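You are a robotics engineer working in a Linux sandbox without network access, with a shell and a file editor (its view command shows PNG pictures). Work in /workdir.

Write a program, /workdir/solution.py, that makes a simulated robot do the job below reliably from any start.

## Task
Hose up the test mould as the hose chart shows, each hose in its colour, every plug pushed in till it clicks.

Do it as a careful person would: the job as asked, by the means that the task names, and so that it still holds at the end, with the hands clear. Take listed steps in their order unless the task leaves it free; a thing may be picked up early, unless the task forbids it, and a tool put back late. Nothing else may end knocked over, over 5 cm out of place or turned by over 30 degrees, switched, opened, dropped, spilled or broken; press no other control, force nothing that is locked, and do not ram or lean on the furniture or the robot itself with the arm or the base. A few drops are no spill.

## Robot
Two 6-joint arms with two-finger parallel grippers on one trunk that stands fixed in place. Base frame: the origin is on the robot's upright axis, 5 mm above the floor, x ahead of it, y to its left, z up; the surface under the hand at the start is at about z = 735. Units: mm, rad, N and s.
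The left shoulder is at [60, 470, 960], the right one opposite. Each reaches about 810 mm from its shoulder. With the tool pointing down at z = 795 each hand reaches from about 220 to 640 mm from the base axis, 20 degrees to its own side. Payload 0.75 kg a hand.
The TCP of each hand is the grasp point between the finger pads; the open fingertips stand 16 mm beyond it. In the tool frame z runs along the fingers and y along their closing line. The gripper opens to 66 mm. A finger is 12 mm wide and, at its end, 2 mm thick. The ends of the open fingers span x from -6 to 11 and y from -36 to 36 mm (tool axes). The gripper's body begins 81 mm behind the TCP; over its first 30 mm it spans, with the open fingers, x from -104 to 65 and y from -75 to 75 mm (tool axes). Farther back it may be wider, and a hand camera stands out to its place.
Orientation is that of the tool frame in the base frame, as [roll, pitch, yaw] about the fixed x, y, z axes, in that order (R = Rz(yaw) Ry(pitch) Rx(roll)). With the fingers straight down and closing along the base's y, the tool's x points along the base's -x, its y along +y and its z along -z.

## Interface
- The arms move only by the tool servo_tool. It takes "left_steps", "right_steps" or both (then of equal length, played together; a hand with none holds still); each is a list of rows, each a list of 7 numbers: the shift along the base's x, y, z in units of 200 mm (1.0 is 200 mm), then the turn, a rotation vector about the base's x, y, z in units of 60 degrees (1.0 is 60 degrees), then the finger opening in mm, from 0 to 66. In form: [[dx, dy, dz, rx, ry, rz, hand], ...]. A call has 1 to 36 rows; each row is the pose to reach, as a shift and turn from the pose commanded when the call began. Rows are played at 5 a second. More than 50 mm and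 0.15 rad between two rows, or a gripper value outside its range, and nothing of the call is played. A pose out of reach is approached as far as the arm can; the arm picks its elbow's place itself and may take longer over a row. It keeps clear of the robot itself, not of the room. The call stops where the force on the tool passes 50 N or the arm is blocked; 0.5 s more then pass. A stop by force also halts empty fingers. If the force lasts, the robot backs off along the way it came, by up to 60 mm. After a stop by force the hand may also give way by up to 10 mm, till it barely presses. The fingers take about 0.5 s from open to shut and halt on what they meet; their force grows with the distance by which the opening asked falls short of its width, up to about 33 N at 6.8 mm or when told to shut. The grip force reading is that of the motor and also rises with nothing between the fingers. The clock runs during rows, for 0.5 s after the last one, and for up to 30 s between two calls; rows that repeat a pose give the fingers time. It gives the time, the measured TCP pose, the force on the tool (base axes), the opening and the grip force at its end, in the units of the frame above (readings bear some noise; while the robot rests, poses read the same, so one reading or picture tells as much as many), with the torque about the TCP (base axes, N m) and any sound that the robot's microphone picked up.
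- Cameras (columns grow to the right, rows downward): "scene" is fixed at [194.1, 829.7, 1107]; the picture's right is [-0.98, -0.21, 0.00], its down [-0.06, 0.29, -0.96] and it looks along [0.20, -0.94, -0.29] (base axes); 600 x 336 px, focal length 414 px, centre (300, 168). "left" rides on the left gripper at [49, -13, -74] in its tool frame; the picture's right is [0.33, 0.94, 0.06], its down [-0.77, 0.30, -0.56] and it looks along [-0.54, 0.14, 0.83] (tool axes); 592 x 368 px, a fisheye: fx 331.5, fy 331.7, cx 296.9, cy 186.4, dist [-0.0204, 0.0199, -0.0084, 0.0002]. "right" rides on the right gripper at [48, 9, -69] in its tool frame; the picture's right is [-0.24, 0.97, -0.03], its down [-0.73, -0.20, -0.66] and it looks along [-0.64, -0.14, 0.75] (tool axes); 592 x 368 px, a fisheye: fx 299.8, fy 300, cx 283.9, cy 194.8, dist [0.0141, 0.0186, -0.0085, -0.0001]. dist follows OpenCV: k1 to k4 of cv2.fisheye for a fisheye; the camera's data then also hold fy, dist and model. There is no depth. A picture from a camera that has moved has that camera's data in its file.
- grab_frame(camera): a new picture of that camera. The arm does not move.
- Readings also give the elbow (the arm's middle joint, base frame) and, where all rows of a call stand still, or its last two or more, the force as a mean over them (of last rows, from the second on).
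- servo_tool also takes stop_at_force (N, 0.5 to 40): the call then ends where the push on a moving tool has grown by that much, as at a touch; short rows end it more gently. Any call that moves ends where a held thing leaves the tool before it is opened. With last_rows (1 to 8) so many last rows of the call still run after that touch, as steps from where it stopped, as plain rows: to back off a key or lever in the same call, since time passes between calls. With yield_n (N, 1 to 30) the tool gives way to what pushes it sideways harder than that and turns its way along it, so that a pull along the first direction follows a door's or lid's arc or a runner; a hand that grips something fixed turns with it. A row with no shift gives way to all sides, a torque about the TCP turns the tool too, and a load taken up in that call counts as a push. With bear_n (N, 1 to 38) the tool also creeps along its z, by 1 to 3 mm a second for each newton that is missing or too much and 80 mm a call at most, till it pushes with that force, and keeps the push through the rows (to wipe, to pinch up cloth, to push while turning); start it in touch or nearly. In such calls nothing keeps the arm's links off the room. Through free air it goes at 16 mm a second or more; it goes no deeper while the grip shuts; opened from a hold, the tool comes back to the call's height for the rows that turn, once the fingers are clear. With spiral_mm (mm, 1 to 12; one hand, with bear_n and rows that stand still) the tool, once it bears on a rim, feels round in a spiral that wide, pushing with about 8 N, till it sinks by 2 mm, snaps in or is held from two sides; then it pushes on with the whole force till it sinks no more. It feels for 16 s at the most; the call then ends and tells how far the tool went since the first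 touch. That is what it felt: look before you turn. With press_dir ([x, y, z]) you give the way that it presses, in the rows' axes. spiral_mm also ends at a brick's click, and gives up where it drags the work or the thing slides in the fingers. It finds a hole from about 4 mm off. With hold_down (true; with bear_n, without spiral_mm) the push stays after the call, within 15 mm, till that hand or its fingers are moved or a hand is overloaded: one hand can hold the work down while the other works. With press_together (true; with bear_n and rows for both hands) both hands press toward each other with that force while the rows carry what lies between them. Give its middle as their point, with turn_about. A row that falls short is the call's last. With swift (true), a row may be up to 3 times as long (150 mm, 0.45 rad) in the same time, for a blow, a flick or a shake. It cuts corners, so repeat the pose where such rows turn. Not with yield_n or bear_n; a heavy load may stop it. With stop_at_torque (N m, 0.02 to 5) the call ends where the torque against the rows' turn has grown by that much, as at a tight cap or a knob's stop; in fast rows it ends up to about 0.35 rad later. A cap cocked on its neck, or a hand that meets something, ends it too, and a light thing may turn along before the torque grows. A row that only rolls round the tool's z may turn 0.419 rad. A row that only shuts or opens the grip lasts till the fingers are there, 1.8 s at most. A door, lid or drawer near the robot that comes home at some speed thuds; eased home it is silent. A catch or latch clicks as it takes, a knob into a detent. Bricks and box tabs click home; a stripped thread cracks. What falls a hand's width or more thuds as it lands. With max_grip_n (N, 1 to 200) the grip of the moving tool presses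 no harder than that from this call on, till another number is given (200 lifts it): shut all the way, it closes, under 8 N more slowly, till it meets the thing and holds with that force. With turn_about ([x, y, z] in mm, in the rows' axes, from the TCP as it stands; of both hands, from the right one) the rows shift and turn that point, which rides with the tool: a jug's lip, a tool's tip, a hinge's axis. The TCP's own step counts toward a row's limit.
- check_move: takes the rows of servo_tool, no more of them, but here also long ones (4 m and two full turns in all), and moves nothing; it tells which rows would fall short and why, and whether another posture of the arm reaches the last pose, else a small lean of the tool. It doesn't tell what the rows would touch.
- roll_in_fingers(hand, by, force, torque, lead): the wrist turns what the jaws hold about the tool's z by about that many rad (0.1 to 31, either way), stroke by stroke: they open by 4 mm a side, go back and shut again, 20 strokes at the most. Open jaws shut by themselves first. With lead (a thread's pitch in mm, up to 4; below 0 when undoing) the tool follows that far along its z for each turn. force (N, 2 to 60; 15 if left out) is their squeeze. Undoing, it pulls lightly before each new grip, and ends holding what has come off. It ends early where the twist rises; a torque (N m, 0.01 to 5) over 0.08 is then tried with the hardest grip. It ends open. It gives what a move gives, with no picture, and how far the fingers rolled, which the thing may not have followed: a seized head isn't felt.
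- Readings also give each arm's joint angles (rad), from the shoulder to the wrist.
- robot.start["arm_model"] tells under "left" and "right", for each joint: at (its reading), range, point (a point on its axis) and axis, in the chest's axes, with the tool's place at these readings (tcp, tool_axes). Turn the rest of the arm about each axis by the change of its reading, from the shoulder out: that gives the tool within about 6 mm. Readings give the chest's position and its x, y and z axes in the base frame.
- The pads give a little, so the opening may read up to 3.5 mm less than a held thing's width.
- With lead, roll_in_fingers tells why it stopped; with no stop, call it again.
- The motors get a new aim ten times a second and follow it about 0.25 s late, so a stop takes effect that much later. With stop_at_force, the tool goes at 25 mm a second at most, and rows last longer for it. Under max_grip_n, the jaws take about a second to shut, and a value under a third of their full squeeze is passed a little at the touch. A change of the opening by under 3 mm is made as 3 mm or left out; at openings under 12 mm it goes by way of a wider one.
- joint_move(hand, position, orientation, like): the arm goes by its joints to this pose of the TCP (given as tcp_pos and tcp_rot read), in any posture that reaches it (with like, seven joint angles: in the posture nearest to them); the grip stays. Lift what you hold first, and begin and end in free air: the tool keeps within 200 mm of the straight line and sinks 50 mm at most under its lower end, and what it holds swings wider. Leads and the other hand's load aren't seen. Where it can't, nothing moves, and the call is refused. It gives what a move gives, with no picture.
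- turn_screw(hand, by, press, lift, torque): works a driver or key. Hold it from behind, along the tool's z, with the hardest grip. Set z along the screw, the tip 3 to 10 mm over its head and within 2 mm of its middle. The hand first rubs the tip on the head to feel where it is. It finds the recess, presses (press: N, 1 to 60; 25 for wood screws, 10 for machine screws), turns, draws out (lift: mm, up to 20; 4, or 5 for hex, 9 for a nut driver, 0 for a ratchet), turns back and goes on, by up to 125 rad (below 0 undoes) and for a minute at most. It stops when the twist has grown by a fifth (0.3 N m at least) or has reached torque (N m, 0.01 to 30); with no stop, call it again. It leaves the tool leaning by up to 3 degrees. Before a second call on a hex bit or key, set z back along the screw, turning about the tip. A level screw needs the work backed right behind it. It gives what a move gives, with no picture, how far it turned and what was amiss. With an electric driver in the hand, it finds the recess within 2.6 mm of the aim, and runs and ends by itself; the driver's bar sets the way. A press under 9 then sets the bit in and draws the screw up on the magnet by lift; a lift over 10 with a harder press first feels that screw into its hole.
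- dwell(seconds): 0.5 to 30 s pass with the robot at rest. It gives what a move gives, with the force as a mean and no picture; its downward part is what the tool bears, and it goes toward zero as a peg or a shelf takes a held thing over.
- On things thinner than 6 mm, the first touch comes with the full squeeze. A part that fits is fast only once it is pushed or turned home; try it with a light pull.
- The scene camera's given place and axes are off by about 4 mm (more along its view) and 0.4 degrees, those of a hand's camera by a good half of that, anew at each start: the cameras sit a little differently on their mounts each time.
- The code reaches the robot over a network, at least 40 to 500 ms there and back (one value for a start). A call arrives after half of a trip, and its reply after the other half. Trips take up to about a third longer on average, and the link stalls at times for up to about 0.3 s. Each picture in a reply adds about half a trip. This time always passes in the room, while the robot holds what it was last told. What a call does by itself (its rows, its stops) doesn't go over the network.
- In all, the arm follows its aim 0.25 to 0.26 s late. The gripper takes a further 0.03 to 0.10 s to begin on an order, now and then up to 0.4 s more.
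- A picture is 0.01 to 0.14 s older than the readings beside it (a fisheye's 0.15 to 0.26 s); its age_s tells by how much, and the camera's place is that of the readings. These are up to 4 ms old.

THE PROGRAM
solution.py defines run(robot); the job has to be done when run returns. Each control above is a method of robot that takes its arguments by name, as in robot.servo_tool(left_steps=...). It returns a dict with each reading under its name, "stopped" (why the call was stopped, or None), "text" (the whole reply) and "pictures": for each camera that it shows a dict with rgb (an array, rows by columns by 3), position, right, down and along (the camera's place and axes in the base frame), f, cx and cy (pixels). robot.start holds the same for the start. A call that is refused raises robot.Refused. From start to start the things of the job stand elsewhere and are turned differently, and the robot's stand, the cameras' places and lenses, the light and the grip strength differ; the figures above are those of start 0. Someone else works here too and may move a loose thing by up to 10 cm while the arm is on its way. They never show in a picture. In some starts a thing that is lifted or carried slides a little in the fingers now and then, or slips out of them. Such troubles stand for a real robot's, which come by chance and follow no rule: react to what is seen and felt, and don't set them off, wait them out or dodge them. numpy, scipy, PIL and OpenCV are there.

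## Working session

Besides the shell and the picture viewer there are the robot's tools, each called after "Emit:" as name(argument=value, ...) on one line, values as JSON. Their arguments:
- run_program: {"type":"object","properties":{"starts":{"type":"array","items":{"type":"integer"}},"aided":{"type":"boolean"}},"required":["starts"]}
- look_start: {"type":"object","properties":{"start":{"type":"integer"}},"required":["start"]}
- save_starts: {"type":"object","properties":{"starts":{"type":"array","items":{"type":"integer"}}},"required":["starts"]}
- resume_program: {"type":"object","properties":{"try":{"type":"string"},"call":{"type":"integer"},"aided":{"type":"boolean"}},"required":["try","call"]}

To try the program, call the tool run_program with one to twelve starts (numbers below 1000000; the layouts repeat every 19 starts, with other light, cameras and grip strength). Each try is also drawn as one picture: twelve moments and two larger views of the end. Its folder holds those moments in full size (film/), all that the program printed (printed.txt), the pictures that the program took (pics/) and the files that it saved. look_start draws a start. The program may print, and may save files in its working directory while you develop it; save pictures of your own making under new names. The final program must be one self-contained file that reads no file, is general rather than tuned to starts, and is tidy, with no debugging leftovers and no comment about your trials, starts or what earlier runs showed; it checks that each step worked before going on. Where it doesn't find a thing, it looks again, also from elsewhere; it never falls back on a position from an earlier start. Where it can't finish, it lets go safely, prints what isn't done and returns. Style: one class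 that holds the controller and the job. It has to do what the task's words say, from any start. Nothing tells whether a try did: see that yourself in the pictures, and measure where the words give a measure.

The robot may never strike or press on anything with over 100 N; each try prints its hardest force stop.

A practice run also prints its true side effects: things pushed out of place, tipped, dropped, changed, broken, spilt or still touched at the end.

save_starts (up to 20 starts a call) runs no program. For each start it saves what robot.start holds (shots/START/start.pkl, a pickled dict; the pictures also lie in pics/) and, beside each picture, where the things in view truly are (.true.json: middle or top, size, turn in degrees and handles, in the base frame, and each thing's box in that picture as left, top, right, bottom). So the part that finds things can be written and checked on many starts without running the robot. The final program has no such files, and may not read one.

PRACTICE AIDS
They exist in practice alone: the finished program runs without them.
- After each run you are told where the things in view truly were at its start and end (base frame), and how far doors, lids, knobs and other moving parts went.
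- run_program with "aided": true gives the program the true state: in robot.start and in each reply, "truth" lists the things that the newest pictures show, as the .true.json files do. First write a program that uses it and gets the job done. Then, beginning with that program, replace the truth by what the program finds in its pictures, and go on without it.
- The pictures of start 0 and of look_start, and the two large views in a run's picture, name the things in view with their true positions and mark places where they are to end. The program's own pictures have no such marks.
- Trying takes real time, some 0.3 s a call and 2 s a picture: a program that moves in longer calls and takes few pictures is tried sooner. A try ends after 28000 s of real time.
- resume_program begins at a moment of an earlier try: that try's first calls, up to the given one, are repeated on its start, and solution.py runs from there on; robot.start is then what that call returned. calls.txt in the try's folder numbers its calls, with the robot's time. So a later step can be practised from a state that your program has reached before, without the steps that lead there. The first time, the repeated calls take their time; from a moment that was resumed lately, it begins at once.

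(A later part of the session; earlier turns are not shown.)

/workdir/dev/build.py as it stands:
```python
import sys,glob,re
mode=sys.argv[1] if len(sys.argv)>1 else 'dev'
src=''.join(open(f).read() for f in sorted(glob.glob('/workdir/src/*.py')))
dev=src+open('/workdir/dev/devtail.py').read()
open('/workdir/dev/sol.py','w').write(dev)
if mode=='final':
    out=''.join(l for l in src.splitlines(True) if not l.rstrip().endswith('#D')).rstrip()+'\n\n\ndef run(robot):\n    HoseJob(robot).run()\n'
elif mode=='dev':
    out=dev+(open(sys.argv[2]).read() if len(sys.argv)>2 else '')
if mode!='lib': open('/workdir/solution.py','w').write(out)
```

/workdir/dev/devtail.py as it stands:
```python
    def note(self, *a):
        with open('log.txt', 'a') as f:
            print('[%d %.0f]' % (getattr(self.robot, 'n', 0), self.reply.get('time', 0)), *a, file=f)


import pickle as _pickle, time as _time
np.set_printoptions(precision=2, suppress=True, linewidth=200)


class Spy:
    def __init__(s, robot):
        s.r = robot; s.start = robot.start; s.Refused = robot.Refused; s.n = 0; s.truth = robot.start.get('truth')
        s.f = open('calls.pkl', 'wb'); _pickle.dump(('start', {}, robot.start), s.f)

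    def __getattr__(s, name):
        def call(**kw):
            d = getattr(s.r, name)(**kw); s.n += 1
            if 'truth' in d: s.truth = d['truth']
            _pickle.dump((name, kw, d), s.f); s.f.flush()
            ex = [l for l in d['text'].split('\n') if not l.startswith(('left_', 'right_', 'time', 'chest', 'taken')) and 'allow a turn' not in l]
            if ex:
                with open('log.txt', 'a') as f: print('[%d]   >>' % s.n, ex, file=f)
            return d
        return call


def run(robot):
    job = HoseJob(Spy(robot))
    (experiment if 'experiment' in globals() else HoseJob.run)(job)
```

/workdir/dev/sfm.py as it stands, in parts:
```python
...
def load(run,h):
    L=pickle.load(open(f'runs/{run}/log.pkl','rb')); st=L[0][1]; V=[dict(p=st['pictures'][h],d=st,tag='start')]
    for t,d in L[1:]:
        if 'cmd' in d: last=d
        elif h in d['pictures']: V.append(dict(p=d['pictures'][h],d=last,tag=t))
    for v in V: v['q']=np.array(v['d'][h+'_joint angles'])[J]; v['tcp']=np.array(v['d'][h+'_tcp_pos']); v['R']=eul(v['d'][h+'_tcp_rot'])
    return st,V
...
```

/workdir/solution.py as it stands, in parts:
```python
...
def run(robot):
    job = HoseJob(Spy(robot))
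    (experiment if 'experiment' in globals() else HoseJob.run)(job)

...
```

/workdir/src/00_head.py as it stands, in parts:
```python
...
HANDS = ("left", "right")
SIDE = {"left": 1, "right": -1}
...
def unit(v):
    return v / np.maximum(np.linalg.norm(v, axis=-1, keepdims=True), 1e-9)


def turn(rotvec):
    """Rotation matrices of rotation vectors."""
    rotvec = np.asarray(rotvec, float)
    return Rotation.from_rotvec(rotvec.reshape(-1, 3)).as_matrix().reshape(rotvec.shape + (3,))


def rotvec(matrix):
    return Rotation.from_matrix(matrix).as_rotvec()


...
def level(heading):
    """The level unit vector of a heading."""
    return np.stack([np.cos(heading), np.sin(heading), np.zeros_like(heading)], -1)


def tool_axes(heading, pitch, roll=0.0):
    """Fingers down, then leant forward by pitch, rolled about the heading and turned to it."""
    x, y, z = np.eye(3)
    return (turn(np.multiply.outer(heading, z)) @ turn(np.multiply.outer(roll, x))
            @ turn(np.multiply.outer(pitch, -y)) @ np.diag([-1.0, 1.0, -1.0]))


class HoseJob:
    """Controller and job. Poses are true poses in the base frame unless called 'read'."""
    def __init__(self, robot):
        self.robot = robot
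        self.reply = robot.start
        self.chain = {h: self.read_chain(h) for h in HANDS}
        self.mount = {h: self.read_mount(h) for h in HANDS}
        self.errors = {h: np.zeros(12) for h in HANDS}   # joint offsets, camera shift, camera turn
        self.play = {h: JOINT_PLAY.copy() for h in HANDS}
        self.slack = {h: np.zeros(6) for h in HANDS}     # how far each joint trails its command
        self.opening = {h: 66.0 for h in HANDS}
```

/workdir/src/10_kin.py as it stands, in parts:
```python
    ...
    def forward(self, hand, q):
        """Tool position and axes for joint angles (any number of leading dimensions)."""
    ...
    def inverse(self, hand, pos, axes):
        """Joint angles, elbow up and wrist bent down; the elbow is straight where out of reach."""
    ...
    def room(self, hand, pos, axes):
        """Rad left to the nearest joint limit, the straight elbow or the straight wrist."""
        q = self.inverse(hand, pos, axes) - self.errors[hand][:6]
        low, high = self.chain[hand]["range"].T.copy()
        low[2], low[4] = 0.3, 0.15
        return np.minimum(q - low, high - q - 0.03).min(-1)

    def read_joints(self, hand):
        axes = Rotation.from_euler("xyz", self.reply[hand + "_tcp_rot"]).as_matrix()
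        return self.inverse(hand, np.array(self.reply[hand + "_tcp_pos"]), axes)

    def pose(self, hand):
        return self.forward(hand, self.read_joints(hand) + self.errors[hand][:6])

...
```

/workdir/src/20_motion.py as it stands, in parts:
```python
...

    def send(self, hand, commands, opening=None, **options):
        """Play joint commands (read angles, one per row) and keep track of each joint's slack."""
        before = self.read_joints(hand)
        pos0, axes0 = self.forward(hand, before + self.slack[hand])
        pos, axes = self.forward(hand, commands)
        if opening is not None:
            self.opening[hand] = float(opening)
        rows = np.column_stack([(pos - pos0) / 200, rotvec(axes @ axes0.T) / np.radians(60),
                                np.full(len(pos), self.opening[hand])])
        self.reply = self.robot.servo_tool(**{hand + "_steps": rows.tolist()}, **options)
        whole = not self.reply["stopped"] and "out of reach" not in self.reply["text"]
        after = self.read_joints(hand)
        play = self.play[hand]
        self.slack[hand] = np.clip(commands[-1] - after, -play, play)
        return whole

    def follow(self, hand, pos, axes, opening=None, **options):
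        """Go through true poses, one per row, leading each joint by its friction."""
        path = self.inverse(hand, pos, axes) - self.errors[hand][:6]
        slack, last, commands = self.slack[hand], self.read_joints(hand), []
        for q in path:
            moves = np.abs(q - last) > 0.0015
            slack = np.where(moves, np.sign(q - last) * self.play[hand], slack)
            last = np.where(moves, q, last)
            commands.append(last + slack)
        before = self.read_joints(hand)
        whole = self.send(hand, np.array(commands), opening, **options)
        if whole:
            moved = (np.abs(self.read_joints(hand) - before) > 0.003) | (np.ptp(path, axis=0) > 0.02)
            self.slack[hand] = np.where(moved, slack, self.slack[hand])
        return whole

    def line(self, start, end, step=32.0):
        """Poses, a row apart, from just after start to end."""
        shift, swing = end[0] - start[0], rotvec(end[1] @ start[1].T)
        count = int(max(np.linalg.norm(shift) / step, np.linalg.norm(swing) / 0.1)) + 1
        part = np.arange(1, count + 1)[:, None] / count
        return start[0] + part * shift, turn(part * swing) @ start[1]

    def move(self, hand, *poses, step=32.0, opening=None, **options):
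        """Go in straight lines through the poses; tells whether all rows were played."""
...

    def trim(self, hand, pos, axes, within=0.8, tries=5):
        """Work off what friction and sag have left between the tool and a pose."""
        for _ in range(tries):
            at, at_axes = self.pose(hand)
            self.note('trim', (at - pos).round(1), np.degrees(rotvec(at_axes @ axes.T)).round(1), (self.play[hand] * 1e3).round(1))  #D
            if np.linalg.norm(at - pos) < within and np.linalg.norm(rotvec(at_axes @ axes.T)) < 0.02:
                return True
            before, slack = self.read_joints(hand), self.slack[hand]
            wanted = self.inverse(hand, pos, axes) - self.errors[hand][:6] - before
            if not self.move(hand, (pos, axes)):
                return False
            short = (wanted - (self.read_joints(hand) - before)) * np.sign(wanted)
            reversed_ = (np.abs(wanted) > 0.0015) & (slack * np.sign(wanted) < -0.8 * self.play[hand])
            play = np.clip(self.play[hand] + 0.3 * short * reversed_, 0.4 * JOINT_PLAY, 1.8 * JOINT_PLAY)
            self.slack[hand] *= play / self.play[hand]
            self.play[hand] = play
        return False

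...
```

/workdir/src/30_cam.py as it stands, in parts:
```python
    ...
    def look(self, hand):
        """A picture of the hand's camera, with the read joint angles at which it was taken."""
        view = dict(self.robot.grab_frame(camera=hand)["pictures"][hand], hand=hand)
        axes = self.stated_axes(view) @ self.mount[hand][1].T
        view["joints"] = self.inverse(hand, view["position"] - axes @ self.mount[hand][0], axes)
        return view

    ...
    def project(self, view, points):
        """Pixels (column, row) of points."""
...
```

View /workdir/w/a.png

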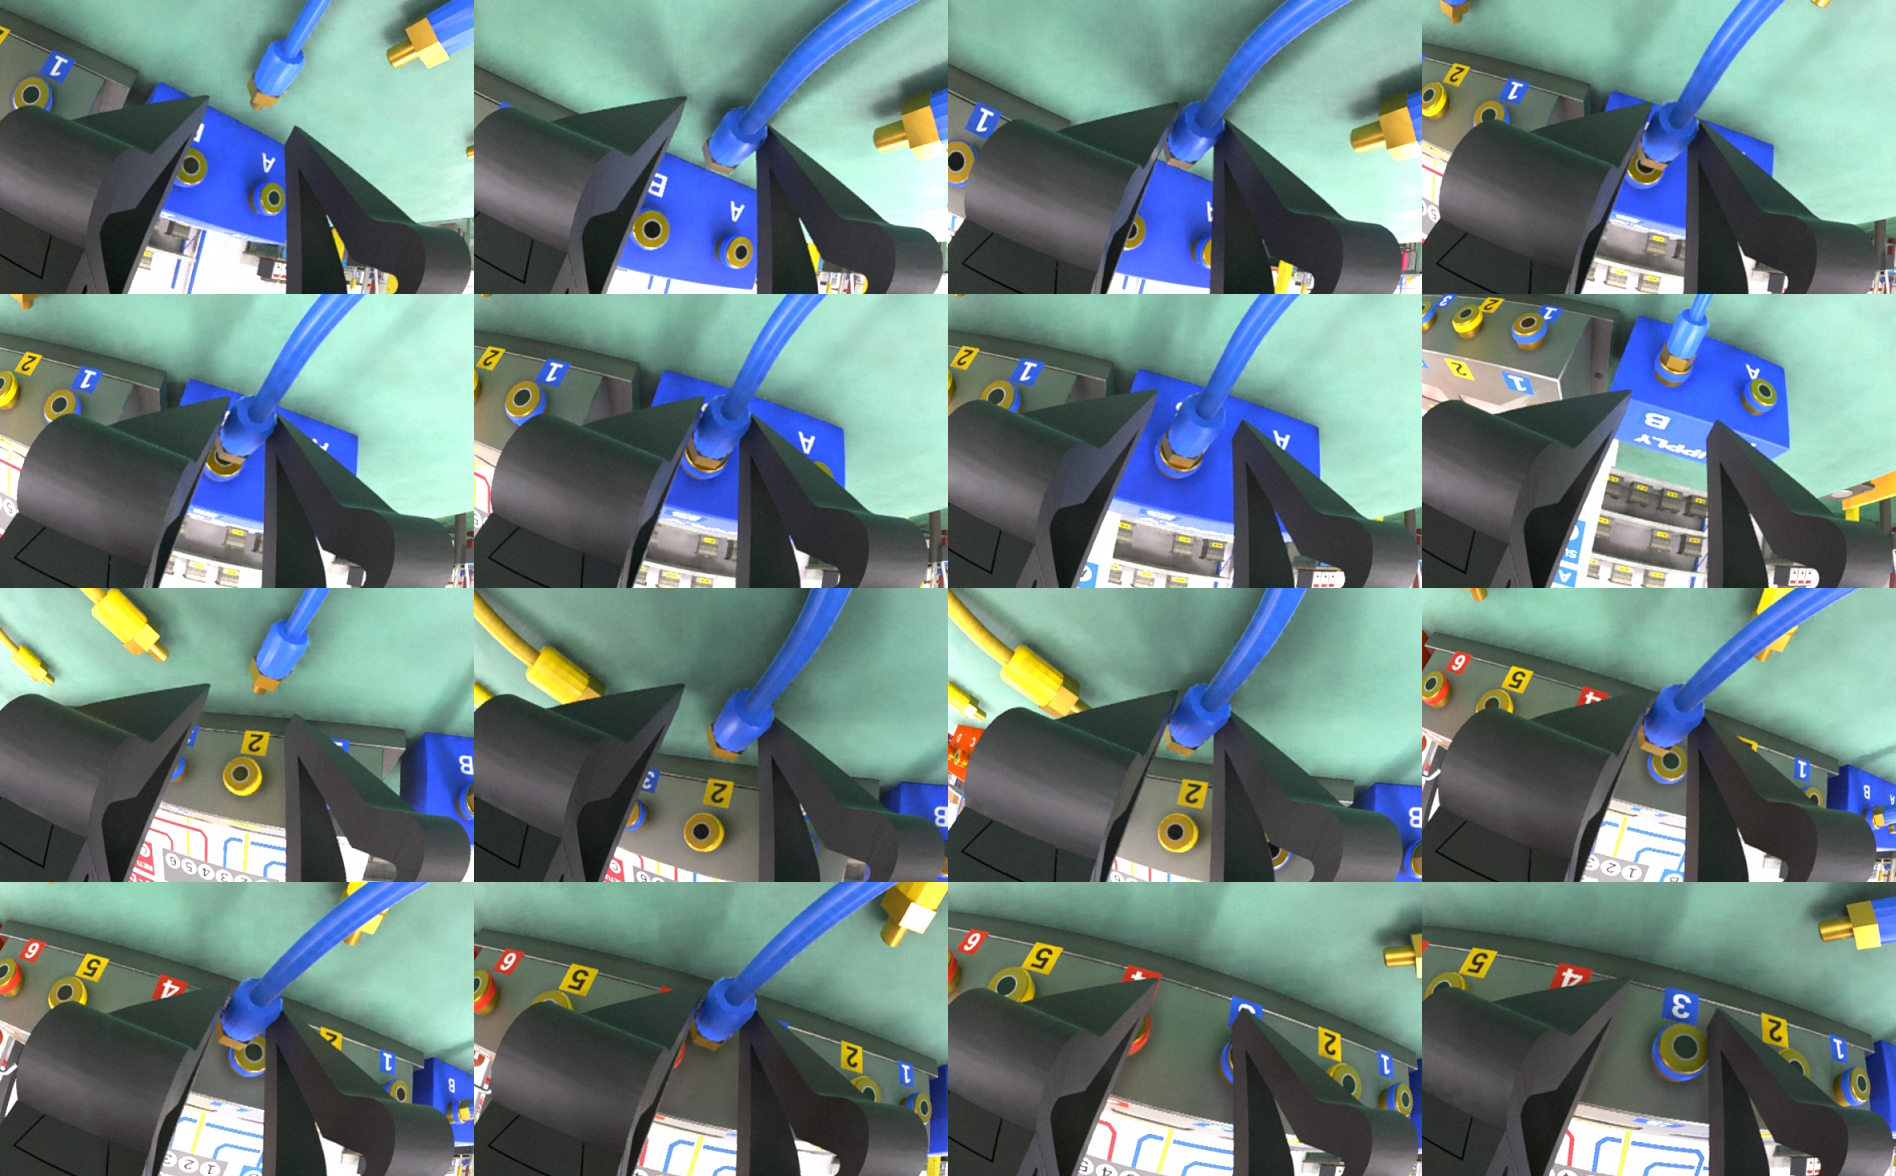

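```bash
cd /workdir
python3 - <<'E'
import re
p='/workdir/src/20_motion.py'; s=open(p).read()
a=s.index('    def send('); b=s.index('    def trim(')
s=s[:a]+'''    def send(self, hand, commands, opening=None, **options):
        """Play joint commands (read angles, one per row); tells whether all rows were played."""
        pos0, axes0 = self.forward(hand, self.read_joints(hand) + self.slack[hand])
        pos, axes = self.forward(hand, commands)
        if opening is not None:
            self.opening[hand] = float(opening)
        rows = np.column_stack([(pos - pos0) / 200, rotvec(axes @ axes0.T) / np.radians(60),
                                np.full(len(pos), self.opening[hand])])
        self.reply = self.robot.servo_tool(**{hand + "_steps": rows.tolist()}, **options)
        if self.reply["stopped"]:
            self.slack[hand] = np.zeros(6)
        return not self.reply["stopped"] and "out of reach" not in self.reply["text"]

    def follow(self, hand, path, opening=None, **options):
        """Go through true joint angles, one set per row, leading each joint by its friction."""
        play = self.play[hand]
        for part in np.array_split(path - self.errors[hand][:6], len(path) // 35 + 1):
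            slack = aim = self.slack[hand]
            last, commands = self.read_joints(hand), []
            for q in [*part, part[-1]]:
                moves = np.abs(q - last) > 0.0015
                aim = np.where(moves, np.sign(q - last) * play, aim)
                slack = slack + np.clip(aim - slack, -play, play)
                last = np.where(moves, q, last)
                commands.append(last + slack)
            if not self.send(hand, np.array(commands), opening, **options):
                return False
            self.slack[hand] = slack
        return True

    def route(self, hand, start, end, step):
        """Joint angles, a row apart, from pose to pose: straight if the joints allow it."""
        shift, swing = end[0] - start[0], rotvec(end[1] @ start[1].T)
        part = np.linspace(0, 1, 200)[:, None]
        pos, axes = start[0] + part * shift, turn(part * swing) @ start[1]
        path, room = self.inverse(hand, pos, axes), self.room(hand, pos, axes)
        if room.min() < min(room[0], room[-1], 0.05) - 0.02:
            path = path[0] + part * (path[-1] - path[0])
            pos, axes = self.forward(hand, path)
        rows = np.max([np.linalg.norm(np.diff(pos, axis=0), axis=1) / step,
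                       np.linalg.norm(rotvec(axes[1:] @ np.swapaxes(axes[:-1], 1, 2)), axis=1) / 0.1,
                       np.abs(np.diff(path, axis=0)).max(1) / 0.18], axis=0)
        rows = np.r_[0, np.cumsum(rows + 1e-9)]
        marks = np.linspace(0, rows[-1], int(rows[-1]) + 2)[1:]
        return np.column_stack([np.interp(marks, rows, q) for q in path.T])

    def move(self, hand, *poses, step=32.0, opening=None, **options):
        """Go through the poses; tells whether the tool got to the last one unhindered."""
        corners = [self.pose(hand), *poses]
        path = np.vstack([self.route(hand, a, b, step) for a, b in zip(corners, corners[1:])])
        return self.follow(hand, path, opening, **options)

'''+s[b:]
s+='''    def park(self, hand):
        place = np.array([270.0, 520.0 * SIDE[hand], 1040.0])
        if np.linalg.norm(self.pose(hand)[0] - place) > 60:
            self.move(hand, (place, tool_axes(0.0, -0.2)), opening=66)

'''
open(p,'w').write(s)
p='/workdir/src/10_kin.py'; s=open(p).read()
s=s.replace("low[2], low[4] = 0.3, 0.15","low[2:5], high[3] = (0.3, -2.1, 0.15), 2.1")
open(p,'w').write(s)
E
cat >> src/30_cam.py <<'E'
    def sample(self, view, image, points):
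        """Values of an image of this view at a grid of points; zero outside the picture."""
        return cv2.remap(image, self.project(view, points).astype(np.float32), None, cv2.INTER_LINEAR)

    def viewpoint(self, hand, target, distance, heading, pitch, roll=0.0):
        """The reachable pose nearest to the wished lean that shows the target between the fingers."""
        steps = np.radians(np.arange(-40, 41, 8))
        change = np.array(list(itertools.product(steps, repeat=3)))
        axes = tool_axes(*(change + [heading, pitch, roll]).T)
        place = self.mount[hand][0]
        pos = target - axes @ (place + distance * unit([0, 0, 14] - place))
        lack = np.maximum(0.15 - self.room(hand, pos, axes), 0)
        low = np.maximum(self.table + 105 - pos[:, 2], 0)
        cost = change ** 2 @ [0.5, 1, 1] + 30 * lack + 0.1 * low
        best = np.argmin(cost)
        return (pos[best], axes[best]), cost[best]

    def look_at(self, hand, target, distance, heading, pitch, roll=0.0):
        self.move(hand, self.viewpoint(hand, target, distance, heading, pitch, roll)[0], opening=66)
        return self.look(hand)

E
sed -i 's/^        self.opening = {h: 66.0 for h in HANDS}/&\n        self.table = 742.0/' src/00_head.py
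cat > dev/e2.py <<'E'

M={0:(547,-37,5),1:(598,88,2),2:(542,-1,13),3:(594,-17,-8),4:(538,-21,0),5:(567,-76,-4),6:(597,-86,10),7:(561,124,5),8:(569,-9,-10),9:(553,-18,-13),10:(551,-137,-13),11:(553,-75,0),12:(567,66,1),13:(567,-53,-7),14:(472,84,-5),15:(578,16,-4),16:(539,-98,-11),17:(575,-13,3),18:(567,82,5)}
def experiment(j):
    import os
    mx,my,yaw=M[int(os.getcwd().split('start')[-1])%19]; yaw=np.radians(yaw); u=level(yaw); v=level(yaw+np.pi/2); O=np.array([mx,my,790])-40*u
    j.park('right')
    for h in HANDS:
        s=SIDE[h]
        for y,hd in ((480,0),(290,0),(100,-15)):
            j.look_at(h,np.array([370,s*y,742.]),370,np.radians(hd*s),np.radians(-25))
        for y,d,hd,pi,ro in ((0,230,-30,0,10),(40,170,10,25,15),(110,160,-35,10,0),(130,170,40,20,10),(200,240,0,-10,-10),(255,160,-20,15,-15),(255,170,35,15,10)):
            j.look_at(h,O+s*y*v,d,yaw+np.radians(hd*s),np.radians(pi),np.radians(-ro*s))
        for y in (380,190,0):
            j.look_at(h,np.array([400,s*y,742.]),260,np.radians(-20*s),np.radians(-15))
        j.park(h)
E
python3 dev/build.py dev dev/e2.py; cat > dev/fake.py <<'E'
import sys,pickle,os; sys.path.insert(0,'/workdir'); import importlib
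import numpy as np
from scipy.spatial.transform import Rotation as Rot
import solution as S
class Fake:
    Refused=RuntimeError
    def __init__(s,n):
        s.start=pickle.load(open(f'/workdir/shots/{n}/start.pkl','rb')); s.d={k:v for k,v in s.start.items() if k!='pictures'}; s.j=S.HoseJob(s)
    def servo_tool(s,**kw):
        s.d=dict(s.d)
        for h in S.HANDS:
            if h+'_steps' in kw:
                r=np.vstack([np.zeros(7),kw[h+'_steps']]); assert len(r)<=37
                assert np.linalg.norm(np.diff(r[:,:3],axis=0),axis=1).max()*200<50
                R=Rot.from_rotvec(r[:,3:6]*np.pi/3); assert (R[1:]*R[:-1].inv()).magnitude().max()<.15
                s.d[h+'_tcp_pos']=s.d[h+'_tcp_pos']+r[-1,:3]*200; Q=R[-1]*Rot.from_euler('xyz',s.d[h+'_tcp_rot']); s.d[h+'_tcp_rot']=Q.as_euler('xyz')
                print(h,len(r),s.d[h+'_tcp_pos'].round(),Q.as_matrix()[:,2].round(2),s.j.inverse(h,s.d[h+'_tcp_pos'],Q.as_matrix()).round(2))
        return s.d
    def grab_frame(s,camera): return dict(text='',pictures=s.start['pictures'])
n=int(sys.argv[1]); os.makedirs(f'/tmp/start{n}',exist_ok=True); os.chdir(f'/tmp/start{n}'); S.run(Fake(n))
E
python3 dev/fake.py 3 | head -16; python3 dev/fake.py 7 | tail -14; for s in 1 6 10 14; do python3 dev/fake.py $s >/dev/null; done
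```

```text
right 15 [ 273. -522. 1040.] [-0.2  -0.   -0.98] [-0.2  -0.33  1.99 -0.04  1.68 -0.2 ]
left 13 [ 364.  433. 1020.] [-0.43  0.   -0.9 ] [0.1  0.12 1.62 0.04 1.84 0.1 ]
left 8 [ 360.  238. 1021.] [-0.42  0.   -0.91] [0.54 0.32 1.34 0.23 1.86 0.57]
left 8 [ 310.   66. 1017.] [-0.28  0.08 -0.96] [0.94 0.62 0.83 0.19 1.92 0.72]
left 9 [493.  37. 910.] [ 0.   -0.23 -0.97] [0.73 0.98 0.5  0.17 1.5  0.08]
left 10 [499.  31. 847.] [ 0.29 -0.22 -0.93] [ 0.8   0.83  1.03 -0.07  0.92  0.9 ]
left 11 [539. 117. 859.] [ 0.12 -0.13 -0.98] [ 0.62  0.85  0.91  0.04  1.2  -0.14]
left 16 [522.  82. 852.] [ 0.38  0.05 -0.92] [ 0.8   0.85  0.98 -0.35  1.09  1.52]
left 12 [513. 159. 923.] [ 0.01  0.18 -0.98] [ 0.65  0.88  0.65 -0.15  1.72  0.36]
left 6 [543. 236. 857.] [ 0.23  0.16 -0.96] [ 0.55  0.67  1.28 -0.3   1.09  0.17]
left 13 [544. 216. 856.] [ 0.31 -0.04 -0.95] [ 0.53  0.6   1.42 -0.16  0.84  1.12]
left 13 [358. 364. 909.] [-0.24  0.09 -0.97] [ 0.35  0.16  1.92 -0.01  1.33 -0.01]
left 8 [362. 169. 906.] [-0.25  0.09 -0.96] [0.74 0.48 1.43 0.1  1.48 0.37]
left 8 [337.  -7. 903.] [-0.11  0.04 -0.99] [1.02 0.89 0.69 0.07 1.66 0.67]
left 20 [ 273.  523. 1044.] [-0.2  -0.   -0.98] [-0.21 -0.33  1.98 -0.04  1.69 -0.21]
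right 6 [ 360. -438. 1025.] [-0.43  0.   -0.9 ] [0.08 0.1  1.62 0.04 1.85 0.09]
right 6 [ 349. -438. 1017.] [-0.42  0.   -0.91] [0.08 0.07 1.69 0.04 1.81 0.09]
right 8 [ 348. -251. 1018.] [-0.42 -0.   -0.91] [0.53 0.26 1.43 0.22 1.83 0.55]
right 7 [ 349. -106. 1020.] [-0.44  0.01 -0.9 ] [0.76 0.63 0.84 0.35 1.98 0.56]
right 10 [450.  54. 889.] [ 0.06  0.4  -0.91] [0.86 0.98 0.6  0.24 1.2  0.24]
right 10 [470.  72. 848.] [ 0.32  0.35 -0.88] [ 0.94  1.03  0.68 -0.07  0.94  1.12]
right 10 [504. -20. 847.] [-0.    0.32 -0.95] [0.72 1.04 0.61 0.26 1.28 0.13]
right 14 [484.  13. 853.] [ 0.34  0.12 -0.93] [ 0.91  0.99  0.71 -0.22  1.14  1.62]
right 13 [472. -82. 923.] [-0.02 -0.05 -1.  ] [ 0.76  0.95  0.51 -0.02  1.74  0.39]
right 6 [ 502. -136.  856.] [ 0.17 -0.05 -0.98] [ 0.7   0.75  1.12 -0.16  1.18  0.31]
right 13 [ 496. -105.  850.] [ 0.31  0.02 -0.95] [ 0.77  0.71  1.24 -0.24  0.97  1.43]
right 13 [ 355. -375.  903.] [-0.24 -0.1  -0.97] [ 0.32  0.15  1.95 -0.01  1.3  -0.03]
right 9 [ 358. -177.  901.] [-0.25 -0.09 -0.96] [0.73 0.46 1.48 0.1  1.45 0.36]
right 8 [362. -14. 906.] [-0.29  0.04 -0.96] [0.89 0.92 0.64 0.26 1.73 0.55]
right 20 [ 272. -523. 1050.] [-0.17 -0.   -0.98] [-0.21 -0.35  1.97 -0.04  1.69 -0.21]
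```

```bash
cd /workdir; sed -i 's/self.table + 105/self.table + 122/' src/30_cam.py; python3 dev/build.py dev dev/e2.py
```

```text
(no output)
```

Emit:
run_program(starts=[0,1,2,3,4,5,6,7,8,9,10,11], aided=true)

```text
start 0: the program ran to its end; ended at 81 s after 55 calls; force stops 0; side effects: none; picture: runs/005_start0/film.png
truly, at the start (base frame, mm): blue water hose middle [262.0, 270.0, 740.0]; blue hose plug middle [372.0, 334.0, 744.0], turned -83.0 degrees; blue hose plug middle [383.0, 230.0, 744.0], turned -85.0 degrees; blue water hose middle [348.0, 134.0, 740.0]; blue hose plug middle [459.0, 213.0, 744.0], turned -69.0 degrees; blue hose plug middle [465.0, 67.0, 744.0], turned -104.0 degrees; yellow water hose middle [323.0, -63.0, 740.0]; yellow hose plug middle [430.0, 15.0, 744.0], turned -75.0 degrees; yellow hose plug middle [447.0, -120.0, 744.0], turned -88.0 degrees; red water hose middle [253.0, -252.0, 740.0]; red hose plug middle [299.0, -137.0, 744.0], turned -45.0 degrees; red hose plug middle [360.0, -189.0, 744.0], turned -36.0 degrees; red water hose middle [367.0, -412.0, 740.0]; red hose plug middle [458.0, -320.0, 744.0], turned -73.0 degrees; red hose plug middle [496.0, -429.0, 744.0], turned -70.0 degrees
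truly, at the end (base frame, mm): blue water hose middle [262.0, 270.0, 740.0]; blue hose plug middle [372.0, 334.0, 744.0], turned -83.0 degrees; blue hose plug middle [383.0, 230.0, 744.0], turned -85.0 degrees; blue water hose middle [348.0, 134.0, 740.0]; blue hose plug middle [459.0, 213.0, 744.0], turned -69.0 degrees; blue hose plug middle [465.0, 67.0, 744.0], turned -104.0 degrees; yellow water hose middle [323.0, -63.0, 740.0]; yellow hose plug middle [430.0, 15.0, 744.0], turned -75.0 degrees; yellow hose plug middle [447.0, -120.0, 744.0], turned -88.0 degrees; red water hose middle [253.0, -252.0, 740.0]; red hose plug middle [299.0, -137.0, 744.0], turned -45.0 degrees; red hose plug middle [360.0, -189.0, 744.0], turned -36.0 degrees; red water hose middle [367.0, -412.0, 740.0]; red hose plug middle [458.0, -320.0, 744.0], turned -73.0 degrees; red hose plug middle [496.0, -429.0, 744.0], turned -70.0 degrees

start 1: the program ran to its end; ended at 101 s after 55 calls; force stops 0; side effects: none; picture: runs/005_start1/film.png
truly, at the start (base frame, mm): blue water hose middle [406.0, 184.0, 754.0]; blue hose plug middle [493.0, 271.0, 757.0], turned -65.0 degrees; blue hose plug middle [524.0, 206.0, 757.0], turned -56.0 degrees; blue water hose middle [414.0, 69.0, 754.0]; blue hose plug middle [511.0, 149.0, 757.0], turned -72.0 degrees; blue hose plug middle [535.0, 73.0, 757.0], turned -66.0 degrees; yellow water hose middle [401.0, -45.0, 754.0]; yellow hose plug middle [513.0, 15.0, 757.0], turned -85.0 degrees; yellow hose plug middle [521.0, -85.0, 757.0], turned -85.0 degrees; red water hose middle [331.0, -144.0, 756.0]; red hose plug middle [436.0, -75.0, 758.0], turned -69.0 degrees; red hose plug middle [452.0,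 -153.0, 757.0], turned -72.0 degrees; red water hose middle [335.0, -297.0, 754.0]; red hose plug middle [435.0, -233.0, 757.0], turned -79.0 degrees; red hose plug middle [454.0, -287.0, 757.0], turned -64.0 degrees
truly, at the end (base frame, mm): blue water hose middle [406.0, 184.0, 754.0]; blue hose plug middle [493.0, 271.0, 757.0], turned -65.0 degrees; blue hose plug middle [524.0, 206.0, 757.0], turned -56.0 degrees; blue water hose middle [414.0, 69.0, 754.0]; blue hose plug middle [511.0, 149.0, 757.0], turned -72.0 degrees; blue hose plug middle [535.0, 73.0, 757.0], turned -66.0 degrees; yellow water hose middle [401.0, -45.0, 754.0]; yellow hose plug middle [513.0, 15.0, 757.0], turned -85.0 degrees; yellow hose plug middle [521.0, -85.0, 757.0], turned -85.0 degrees; red water hose middle [331.0, -144.0, 756.0]; red hose plug middle [436.0, -75.0, 758.0], turned -69.0 degrees; red hose plug middle [452.0, -153.0, 757.0], turned -72.0 degrees; red water hose middle [335.0, -297.0, 754.0]; red hose plug middle [435.0, -233.0, 757.0], turned -79.0 degrees; red hose plug middle [454.0, -287.0, 757.0], turned -64.0 degrees

start 2: the program ran to its end; ended at 86 s after 55 calls; force stops 0; side effects: none; picture: runs/005_start2/film.png
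truly, at the start (base frame, mm): blue water hose middle [263.0, 351.0, 754.0]; blue hose plug middle [385.0, 414.0, 758.0], turned -87.0 degrees; blue hose plug middle [371.0, 267.0, 758.0], turned -104.0 degrees; blue water hose middle [310.0, 148.0, 754.0]; blue hose plug middle [387.0, 245.0, 758.0], turned -62.0 degrees; blue hose plug middle [433.0, 172.0, 758.0], turned -56.0 degrees; yellow water hose middle [337.0, -5.0, 754.0]; yellow hose plug middle [425.0, 95.0, 758.0], turned -64.0 degrees; yellow hose plug middle [468.0, -22.0, 758.0], turned -74.0 degrees; red water hose middle [352.0, -223.0, 760.0]; red hose plug middle [428.0, -124.0, 758.0], turned -60.0 degrees; red hose plug middle [478.0, -211.0, 758.0], turned -60.0 degrees; red water hose middle [261.0, -271.0, 754.0]; red hose plug middle [379.0, -228.0, 758.0], turned -90.0 degrees; red hose plug middle [378.0, -302.0, 758.0], turned -82.0 degrees
truly, at the end (base frame, mm): blue water hose middle [263.0, 351.0, 754.0]; blue hose plug middle [385.0, 414.0, 758.0], turned -87.0 degrees; blue hose plug middle [371.0, 267.0, 758.0], turned -104.0 degrees; blue water hose middle [310.0, 148.0, 754.0]; blue hose plug middle [387.0, 245.0, 758.0], turned -62.0 degrees; blue hose plug middle [433.0, 172.0, 758.0], turned -56.0 degrees; yellow water hose middle [337.0, -5.0, 754.0]; yellow hose plug middle [425.0, 95.0, 758.0], turned -64.0 degrees; yellow hose plug middle [468.0, -22.0, 758.0], turned -74.0 degrees; red water hose middle [352.0, -223.0, 760.0]; red hose plug middle [428.0, -124.0, 758.0], turned -60.0 degrees; red hose plug middle [478.0, -211.0, 758.0], turned -60.0 degrees; red water hose middle [261.0, -271.0, 754.0]; red hose plug middle [379.0, -228.0, 758.0], turned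 -90.0 degrees; red hose plug middle [378.0, -302.0, 758.0], turned -82.0 degrees

start 3: the program ran to its end; ended at 92 s after 55 calls; force stops 0; side effects: none; picture: runs/005_start3/film.png
truly, at the start (base frame, mm): blue water hose middle [434.0, 180.0, 756.0]; blue hose plug middle [549.0, 219.0, 757.0], turned -90.0 degrees; blue hose plug middle [551.0, 119.0, 757.0], turned -90.0 degrees; blue water hose middle [311.0, 162.0, 756.0]; blue hose plug middle [440.0, 167.0, 757.0], turned -108.0 degrees; blue hose plug middle [396.0, 66.0, 758.0], turned -117.0 degrees; yellow water hose middle [355.0, 91.0, 754.0]; yellow hose plug middle [481.0, 108.0, 757.0], turned -105.0 degrees; yellow hose plug middle [455.0, 12.0, 757.0], turned -105.0 degrees; red water hose middle [381.0, -106.0, 754.0]; red hose plug middle [506.0, -84.0, 757.0], turned -103.0 degrees; red hose plug middle [483.0, -182.0, 757.0], turned -103.0 degrees; red water hose middle [362.0, -388.0, 754.0]; red hose plug middle [468.0, -319.0, 757.0], turned -83.0 degrees; red hose plug middle [486.0, -421.0, 757.0], turned -80.0 degrees
truly, at the end (base frame, mm): blue water hose middle [434.0, 180.0, 756.0]; blue hose plug middle [549.0, 219.0, 757.0], turned -90.0 degrees; blue hose plug middle [551.0, 119.0, 757.0], turned -90.0 degrees; blue water hose middle [311.0, 162.0, 756.0]; blue hose plug middle [440.0, 167.0, 757.0], turned -108.0 degrees; blue hose plug middle [396.0, 66.0, 758.0], turned -117.0 degrees; yellow water hose middle [355.0, 91.0, 754.0]; yellow hose plug middle [455.0, 12.0, 757.0], turned -105.0 degrees; red water hose middle [381.0, -106.0, 754.0]; red hose plug middle [506.0, -84.0, 757.0], turned -103.0 degrees; red hose plug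 middle [483.0, -182.0, 757.0], turned -103.0 degrees; red water hose middle [362.0, -388.0, 754.0]; red hose plug middle [468.0, -319.0, 757.0], turned -83.0 degrees; red hose plug middle [486.0, -421.0, 757.0], turned -80.0 degrees

start 4: the program ran to its end; ended at 97 s after 55 calls; force stops 0; side effects: none; picture: runs/005_start4/film.png
truly, at the start (base frame, mm): blue water hose middle [351.0, 413.0, 739.0]; blue hose plug middle [476.0, 400.0, 743.0], turned -121.0 degrees; blue hose plug middle [425.0, 301.0, 743.0], turned -129.0 degrees; blue water hose middle [368.0, 97.0, 739.0]; blue hose plug middle [465.0, 190.0, 743.0], turned -68.0 degrees; blue hose plug middle [491.0, 85.0, 743.0], turned -68.0 degrees; yellow water hose middle [378.0, 43.0, 745.0]; yellow hose plug middle [461.0, -42.0, 744.0], turned -159.0 degrees; yellow hose plug middle [413.0, -74.0, 743.0], turned -143.0 degrees; red water hose middle [341.0, -157.0, 739.0]; red hose plug middle [458.0, -106.0, 743.0], turned -90.0 degrees; red hose plug middle [459.0, -206.0, 743.0], turned -90.0 degrees; red water hose middle [343.0, -308.0, 739.0]; red hose plug middle [465.0, -246.0, 743.0], turned -90.0 degrees; red hose plug middle [450.0, -396.0, 743.0], turned -104.0 degrees
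truly, at the end (base frame, mm): blue water hose middle [351.0, 413.0, 739.0]; blue hose plug middle [476.0, 400.0, 743.0], turned -121.0 degrees; blue hose plug middle [425.0, 301.0, 743.0], turned -129.0 degrees; blue water hose middle [368.0, 97.0, 739.0]; blue hose plug middle [465.0, 190.0, 743.0], turned -68.0 degrees; blue hose plug middle [491.0, 85.0, 743.0], turned -68.0 degrees; yellow water hose middle [378.0, 43.0, 745.0]; yellow hose plug middle [461.0, -42.0, 744.0], turned -159.0 degrees; yellow hose plug middle [413.0, -74.0, 743.0], turned -143.0 degrees; red water hose middle [341.0, -157.0, 739.0]; red hose plug middle [458.0, -106.0, 743.0], turned -90.0 degrees; red hose plug middle [459.0, -206.0, 743.0], turned -90.0 degrees; red water hose middle [343.0, -308.0, 739.0]; red hose plug middle [465.0, -246.0, 743.0], turned -90.0 degrees; red hose plug middle [450.0, -396.0, 743.0], turned -104.0 degrees

start 5: the program ran to its end; ended at 76 s after 55 calls; force stops 0; side effects: none; picture: runs/005_start5/film.png
truly, at the start (base frame, mm): blue water hose middle [415.0, 283.0, 743.0]; blue hose plug middle [505.0, 391.0, 746.0], turned -60.0 degrees; blue hose plug middle [541.0, 251.0, 746.0], turned -77.0 degrees; blue water hose middle [375.0, 37.0, 742.0]; blue hose plug middle [478.0, 107.0, 746.0], turned -77.0 degrees; blue hose plug middle [500.0, 10.0, 746.0], turned -77.0 degrees; yellow water hose middle [322.0, -122.0, 743.0]; yellow hose plug middle [390.0, -22.0, 746.0], turned -64.0 degrees; yellow hose plug middle [449.0, -99.0, 746.0], turned -57.0 degrees; red water hose middle [296.0, -245.0, 743.0]; red hose plug middle [407.0, -181.0, 746.0], turned -81.0 degrees; red hose plug middle [411.0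, -261.0, 746.0], turned -69.0 degrees; red water hose middle [287.0, -380.0, 743.0]; red hose plug middle [403.0, -320.0, 746.0], turned -88.0 degrees; red hose plug middle [399.0, -423.0, 746.0], turned -78.0 degrees
truly, at the end (base frame, mm): blue water hose middle [415.0, 283.0, 743.0]; blue hose plug middle [505.0, 391.0, 746.0], turned -60.0 degrees; blue hose plug middle [541.0, 251.0, 746.0], turned -77.0 degrees; blue water hose middle [375.0, 37.0, 742.0]; blue hose plug middle [478.0, 107.0, 746.0], turned -77.0 degrees; blue hose plug middle [500.0, 10.0, 746.0], turned -77.0 degrees; yellow water hose middle [322.0, -122.0, 743.0]; yellow hose plug middle [390.0, -22.0, 746.0], turned -64.0 degrees; yellow hose plug middle [449.0, -99.0, 746.0], turned -57.0 degrees; red water hose middle [296.0, -245.0, 743.0]; red hose plug middle [407.0, -181.0, 746.0], turned -81.0 degrees; red hose plug middle [411.0, -261.0, 746.0], turned -69.0 degrees; red water hose middle [287.0, -380.0, 743.0]; red hose plug middle [403.0, -320.0, 746.0], turned -88.0 degrees; red hose plug middle [399.0, -423.0, 746.0], turned -78.0 degrees

start 6: the program ran to its end; ended at 74 s after 55 calls; force stops 0; side effects: none; picture: runs/005_start6/film.png
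truly, at the start (base frame, mm): blue water hose middle [369.0, 288.0, 752.0]; blue hose plug middle [488.0, 305.0, 755.0], turned -105.0 degrees; blue hose plug middle [475.0, 217.0, 755.0], turned -108.0 degrees; blue water hose middle [373.0, 115.0, 752.0]; blue hose plug middle [494.0, 174.0, 755.0], turned -89.0 degrees; blue hose plug middle [479.0, 32.0, 755.0], turned -104.0 degrees; yellow water hose middle [397.0, -37.0, 755.0]; yellow hose plug middle [523.0, -35.0, 756.0], turned -115.0 degrees; yellow hose plug middle [482.0, -126.0, 755.0], turned -114.0 degrees; red water hose middle [274.0, -65.0, 752.0]; red hose plug middle [409.0, -70.0, 755.0], turned -114.0 degrees; red hose plug middle [334.0, -182.0, 755.0], turned -128.0 degrees; red water hose middle [424.0, -428.0, 752.0]; red hose plug middle [474.0, -319.0, 755.0], turned -58.0 degrees; red hose plug middle [535.0, -374.0, 755.0], turned -36.0 degrees
truly, at the end (base frame, mm): blue water hose middle [369.0, 288.0, 752.0]; blue hose plug middle [488.0, 305.0, 755.0], turned -105.0 degrees; blue hose plug middle [475.0, 217.0, 755.0], turned -108.0 degrees; blue water hose middle [373.0, 115.0, 752.0]; blue hose plug middle [494.0, 174.0, 755.0], turned -89.0 degrees; blue hose plug middle [479.0, 32.0, 755.0], turned -104.0 degrees; yellow water hose middle [397.0, -37.0, 755.0]; yellow hose plug middle [523.0, -35.0, 756.0], turned -115.0 degrees; yellow hose plug middle [482.0, -126.0, 755.0], turned -114.0 degrees; red water hose middle [274.0, -65.0, 752.0]; red hose plug middle [409.0, -70.0, 755.0], turned -114.0 degrees; red hose plug middle [334.0, -182.0, 755.0], turned -128.0 degrees; red water hose middle [424.0, -428.0, 752.0]; red hose plug middle [474.0, -319.0, 755.0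], turned -58.0 degrees; red hose plug middle [535.0, -374.0, 755.0], turned -36.0 degrees

start 7: the program ran to its end; ended at 84 s after 55 calls; force stops 0; side effects: none; picture: runs/005_start7/film.png
truly, at the start (base frame, mm): blue water hose middle [286.0, 358.0, 747.0]; blue hose plug middle [309.0, 496.0, 745.0], turned -32.0 degrees; blue hose plug middle [418.0, 388.0, 746.0], turned -51.0 degrees; blue water hose middle [291.0, 312.0, 741.0]; blue hose plug middle [415.0, 336.0, 745.0], turned -103.0 degrees; blue hose plug middle [394.0, 238.0, 745.0], turned -102.0 degrees; yellow water hose middle [377.0, 66.0, 743.0]; yellow hose plug middle [450.0, 167.0, 745.0], turned -61.0 degrees; yellow hose plug middle [503.0, 82.0, 745.0], turned -60.0 degrees; red water hose middle [335.0, -13.0, 742.0]; red hose plug middle [456.0, 30.0, 746.0], turned -94.0 degrees; red hose plug middle [445.0, -78.0, 745.0], turned -96.0 degrees; red water hose middle [330.0, -239.0, 741.0]; red hose plug middle [383.0, -127.0, 745.0], turned -50.0 degrees; red hose plug middle [449.0, -196.0, 745.0], turned -48.0 degrees
truly, at the end (base frame, mm): blue water hose middle [286.0, 358.0, 747.0]; blue hose plug middle [309.0, 496.0, 745.0], turned -32.0 degrees; blue hose plug middle [418.0, 388.0, 746.0], turned -51.0 degrees; blue water hose middle [291.0, 312.0, 741.0]; blue hose plug middle [415.0, 336.0, 745.0], turned -103.0 degrees; blue hose plug middle [394.0, 238.0, 745.0], turned -102.0 degrees; yellow water hose middle [377.0, 66.0, 743.0]; yellow hose plug middle [450.0, 167.0, 745.0], turned -61.0 degrees; yellow hose plug middle [503.0, 82.0, 745.0], turned -60.0 degrees; red water hose middle [335.0, -13.0, 742.0]; red hose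 plug middle [456.0, 30.0, 746.0], turned -94.0 degrees; red hose plug middle [445.0, -78.0, 745.0], turned -96.0 degrees; red water hose middle [330.0, -239.0, 741.0]; red hose plug middle [383.0, -127.0, 745.0], turned -50.0 degrees; red hose plug middle [449.0, -196.0, 745.0], turned -48.0 degrees

start 8: the program ran to its end; ended at 100 s after 55 calls; force stops 0; side effects: none; picture: runs/005_start8/film.png
truly, at the start (base frame, mm): blue water hose middle [338.0, 325.0, 745.0]; blue hose plug middle [427.0, 249.0, 745.0], turned -152.0 degrees; blue hose plug middle [381.0, 217.0, 745.0], turned -138.0 degrees; blue water hose middle [406.0, 246.0, 741.0]; blue hose plug middle [524.0, 279.0, 744.0], turned -98.0 degrees; blue hose plug middle [514.0, 182.0, 744.0], turned -98.0 degrees; yellow water hose middle [430.0, 111.0, 741.0]; yellow hose plug middle [520.0, 11.0, 744.0], turned -163.0 degrees; yellow hose plug middle [370.0, -11.0, 744.0], turned 178.0 degrees; red water hose middle [296.0, -211.0, 741.0]; red hose plug middle [388.0, -125.0, 744.0], turned -71.0 degrees; red hose plug middle [421.0, -230.0, 744.0], turned -75.0 degrees; red water hose middle [407.0, -385.0, 741.0]; red hose plug middle [524.0, -350.0, 744.0], turned -95.0 degrees; red hose plug middle [517.0, -433.0, 744.0], turned -90.0 degrees
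truly, at the end (base frame, mm): blue water hose middle [338.0, 325.0, 745.0]; blue hose plug middle [427.0, 249.0, 745.0], turned -152.0 degrees; blue hose plug middle [381.0, 217.0, 745.0], turned -138.0 degrees; blue water hose middle [406.0, 246.0, 741.0]; blue hose plug middle [524.0, 279.0, 744.0], turned -98.0 degrees; blue hose plug middle [514.0, 182.0, 744.0], turned -98.0 degrees; yellow water hose middle [430.0, 111.0, 741.0]; yellow hose plug middle [520.0, 11.0, 744.0], turned -163.0 degrees; yellow hose plug middle [370.0, -11.0, 744.0], turned 178.0 degrees; red water hose middle [296.0, -211.0, 741.0]; red hose plug middle [388.0, -125.0, 744.0], turned -71.0 degrees; red hose plug middle [421.0, -230.0, 744.0], turned -75.0 degrees; red water hose middle [407.0, -385.0, 741.0]; red hose plug middle [524.0, -350.0, 744.0], turned -95.0 degrees; red hose plug middle [517.0, -433.0, 744.0], turned -90.0 degrees

start 9: the program ran to its end; ended at 96 s after 55 calls; force stops 0; side effects: none; picture: runs/005_start9/film.png
truly, at the start (base frame, mm): blue water hose middle [313.0, 287.0, 751.0]; blue hose plug middle [427.0, 255.0, 755.0], turned -125.0 degrees; blue hose plug middle [405.0, 223.0, 755.0], turned -103.0 degrees; blue water hose middle [401.0, 237.0, 756.0]; blue hose plug middle [516.0, 260.0, 755.0], turned -97.0 degrees; blue hose plug middle [503.0, 161.0, 755.0], turned -96.0 degrees; yellow water hose middle [351.0, 14.0, 751.0]; yellow hose plug middle [458.0, 90.0, 755.0], turned -72.0 degrees; yellow hose plug middle [471.0, -28.0, 755.0], turned -86.0 degrees; red water hose middle [281.0, -246.0, 751.0]; red hose plug middle [325.0, -111.0, 755.0], turned -43.0 degrees; red hose plug middle [424.0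, -259.0, 755.0], turned -71.0 degrees; red water hose middle [356.0, -391.0, 751.0]; red hose plug middle [490.0, -344.0, 755.0], turned -95.0 degrees; red hose plug middle [435.0, -506.0, 755.0], turned -120.0 degrees
truly, at the end (base frame, mm): blue water hose middle [313.0, 287.0, 751.0]; blue hose plug middle [427.0, 255.0, 755.0], turned -125.0 degrees; blue hose plug middle [405.0, 223.0, 755.0], turned -103.0 degrees; blue water hose middle [401.0, 237.0, 756.0]; blue hose plug middle [516.0, 260.0, 755.0], turned -97.0 degrees; blue hose plug middle [503.0, 161.0, 755.0], turned -96.0 degrees; yellow water hose middle [351.0, 14.0, 751.0]; yellow hose plug middle [458.0, 90.0, 755.0], turned -72.0 degrees; yellow hose plug middle [471.0, -28.0, 755.0], turned -86.0 degrees; red water hose middle [281.0, -246.0, 751.0]; red hose plug middle [325.0, -111.0, 755.0], turned -43.0 degrees; red hose plug middle [424.0, -259.0, 755.0], turned -71.0 degrees; red water hose middle [356.0, -391.0, 751.0]; red hose plug middle [490.0, -344.0, 755.0], turned -95.0 degrees; red hose plug middle [435.0, -506.0, 755.0], turned -120.0 degrees

start 10: the program ran to its end; ended at 83 s after 55 calls; force stops 0; side effects: none; picture: runs/005_start10/film.png
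truly, at the start (base frame, mm): blue water hose middle [332.0, 234.0, 751.0]; blue hose plug middle [456.0, 251.0, 754.0], turned -106.0 degrees; blue hose plug middle [434.0, 165.0, 754.0], turned -100.0 degrees; blue water hose middle [354.0, -20.0, 753.0]; blue hose plug middle [445.0, 67.0, 754.0], turned -68.0 degrees; blue hose plug middle [478.0, -22.0, 755.0], turned -68.0 degrees; yellow water hose middle [351.0, -69.0, 763.0]; yellow hose plug middle [482.0, -77.0, 755.0], turned -118.0 degrees; yellow hose plug middle [415.0, -183.0, 755.0], turned -127.0 degrees; red water hose middle [345.0, -130.0, 754.0]; red hose plug middle [464.0, -159.0, 755.0], turned -128.0 degrees; red hose plug middle [409.0, -242.0, 754.0], turned -128.0 degrees; red water hose middle [310.0, -483.0, 751.0]; red hose plug middle [417.0, -401.0, 754.0], turned -77.0 degrees; red hose plug middle [432.0, -545.0, 754.0], turned -95.0 degrees
truly, at the end (base frame, mm): blue water hose middle [332.0, 234.0, 751.0]; blue hose plug middle [456.0, 251.0, 754.0], turned -106.0 degrees; blue hose plug middle [434.0, 165.0, 754.0], turned -100.0 degrees; blue water hose middle [354.0, -20.0, 753.0]; blue hose plug middle [445.0, 67.0, 754.0], turned -68.0 degrees; blue hose plug middle [478.0, -22.0, 755.0], turned -68.0 degrees; yellow water hose middle [351.0, -69.0, 763.0]; yellow hose plug middle [482.0, -77.0, 755.0], turned -118.0 degrees; yellow hose plug middle [415.0, -183.0, 755.0], turned -127.0 degrees; red water hose middle [345.0, -130.0, 754.0]; red hose plug middle [464.0, -159.0, 755.0], turned -128.0 degrees; red hose plug middle [409.0, -242.0, 754.0], turned -128.0 degrees; red water hose middle [310.0, -483.0, 751.0]; red hose plug middle [417.0, -401.0, 754.0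], turned -77.0 degrees; red hose plug middle [432.0, -545.0, 754.0], turned -95.0 degrees

start 11: the program ran to its end; ended at 76 s after 55 calls; force stops 0; side effects: none; picture: runs/005_start11/film.png
truly, at the start (base frame, mm): blue water hose middle [461.0, 337.0, 739.0]; blue hose plug middle [579.0, 339.0, 742.0], turned -111.0 degrees; blue hose plug middle [567.0, 289.0, 742.0], turned -92.0 degrees; blue water hose middle [268.0, 52.0, 739.0]; blue hose plug middle [390.0, 38.0, 742.0], turned -120.0 degrees; blue hose plug middle [348.0, -42.0, 742.0], turned -116.0 degrees; yellow water hose middle [357.0, -138.0, 742.0]; yellow hose plug middle [438.0, -46.0, 743.0], turned -67.0 degrees; yellow hose plug middle [481.0, -135.0, 742.0], turned -66.0 degrees; red water hose middle [284.0, -255.0, 742.0]; red hose plug middle [376.0, -169.0, 742.0], turned -67.0 degrees; red hose plug middle [408.0, -266.0, 743.0], turned -71.0 degrees; red water hose middle [353.0, -305.0, 740.0]; red hose plug middle [463.0, -231.0, 742.0], turned -80.0 degrees; red hose plug middle [469.0, -374.0, 742.0], turned -101.0 degrees
truly, at the end (base frame, mm): blue water hose middle [461.0, 337.0, 739.0]; blue hose plug middle [579.0, 339.0, 742.0], turned -111.0 degrees; blue hose plug middle [567.0, 289.0, 742.0], turned -92.0 degrees; blue water hose middle [268.0, 52.0, 739.0]; blue hose plug middle [390.0, 38.0, 742.0], turned -120.0 degrees; blue hose plug middle [348.0, -42.0, 742.0], turned -116.0 degrees; yellow water hose middle [357.0, -138.0, 742.0]; yellow hose plug middle [438.0, -46.0, 743.0], turned -67.0 degrees; yellow hose plug middle [481.0, -135.0, 742.0], turned -66.0 degrees; red water hose middle [284.0, -255.0, 742.0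]; red hose plug middle [376.0, -169.0, 742.0], turned -67.0 degrees; red hose plug middle [408.0, -266.0, 743.0], turned -71.0 degrees; red water hose middle [353.0, -305.0, 740.0]; red hose plug middle [463.0, -231.0, 742.0], turned -80.0 degrees; red hose plug middle [469.0, -374.0, 742.0], turned -101.0 degrees
```

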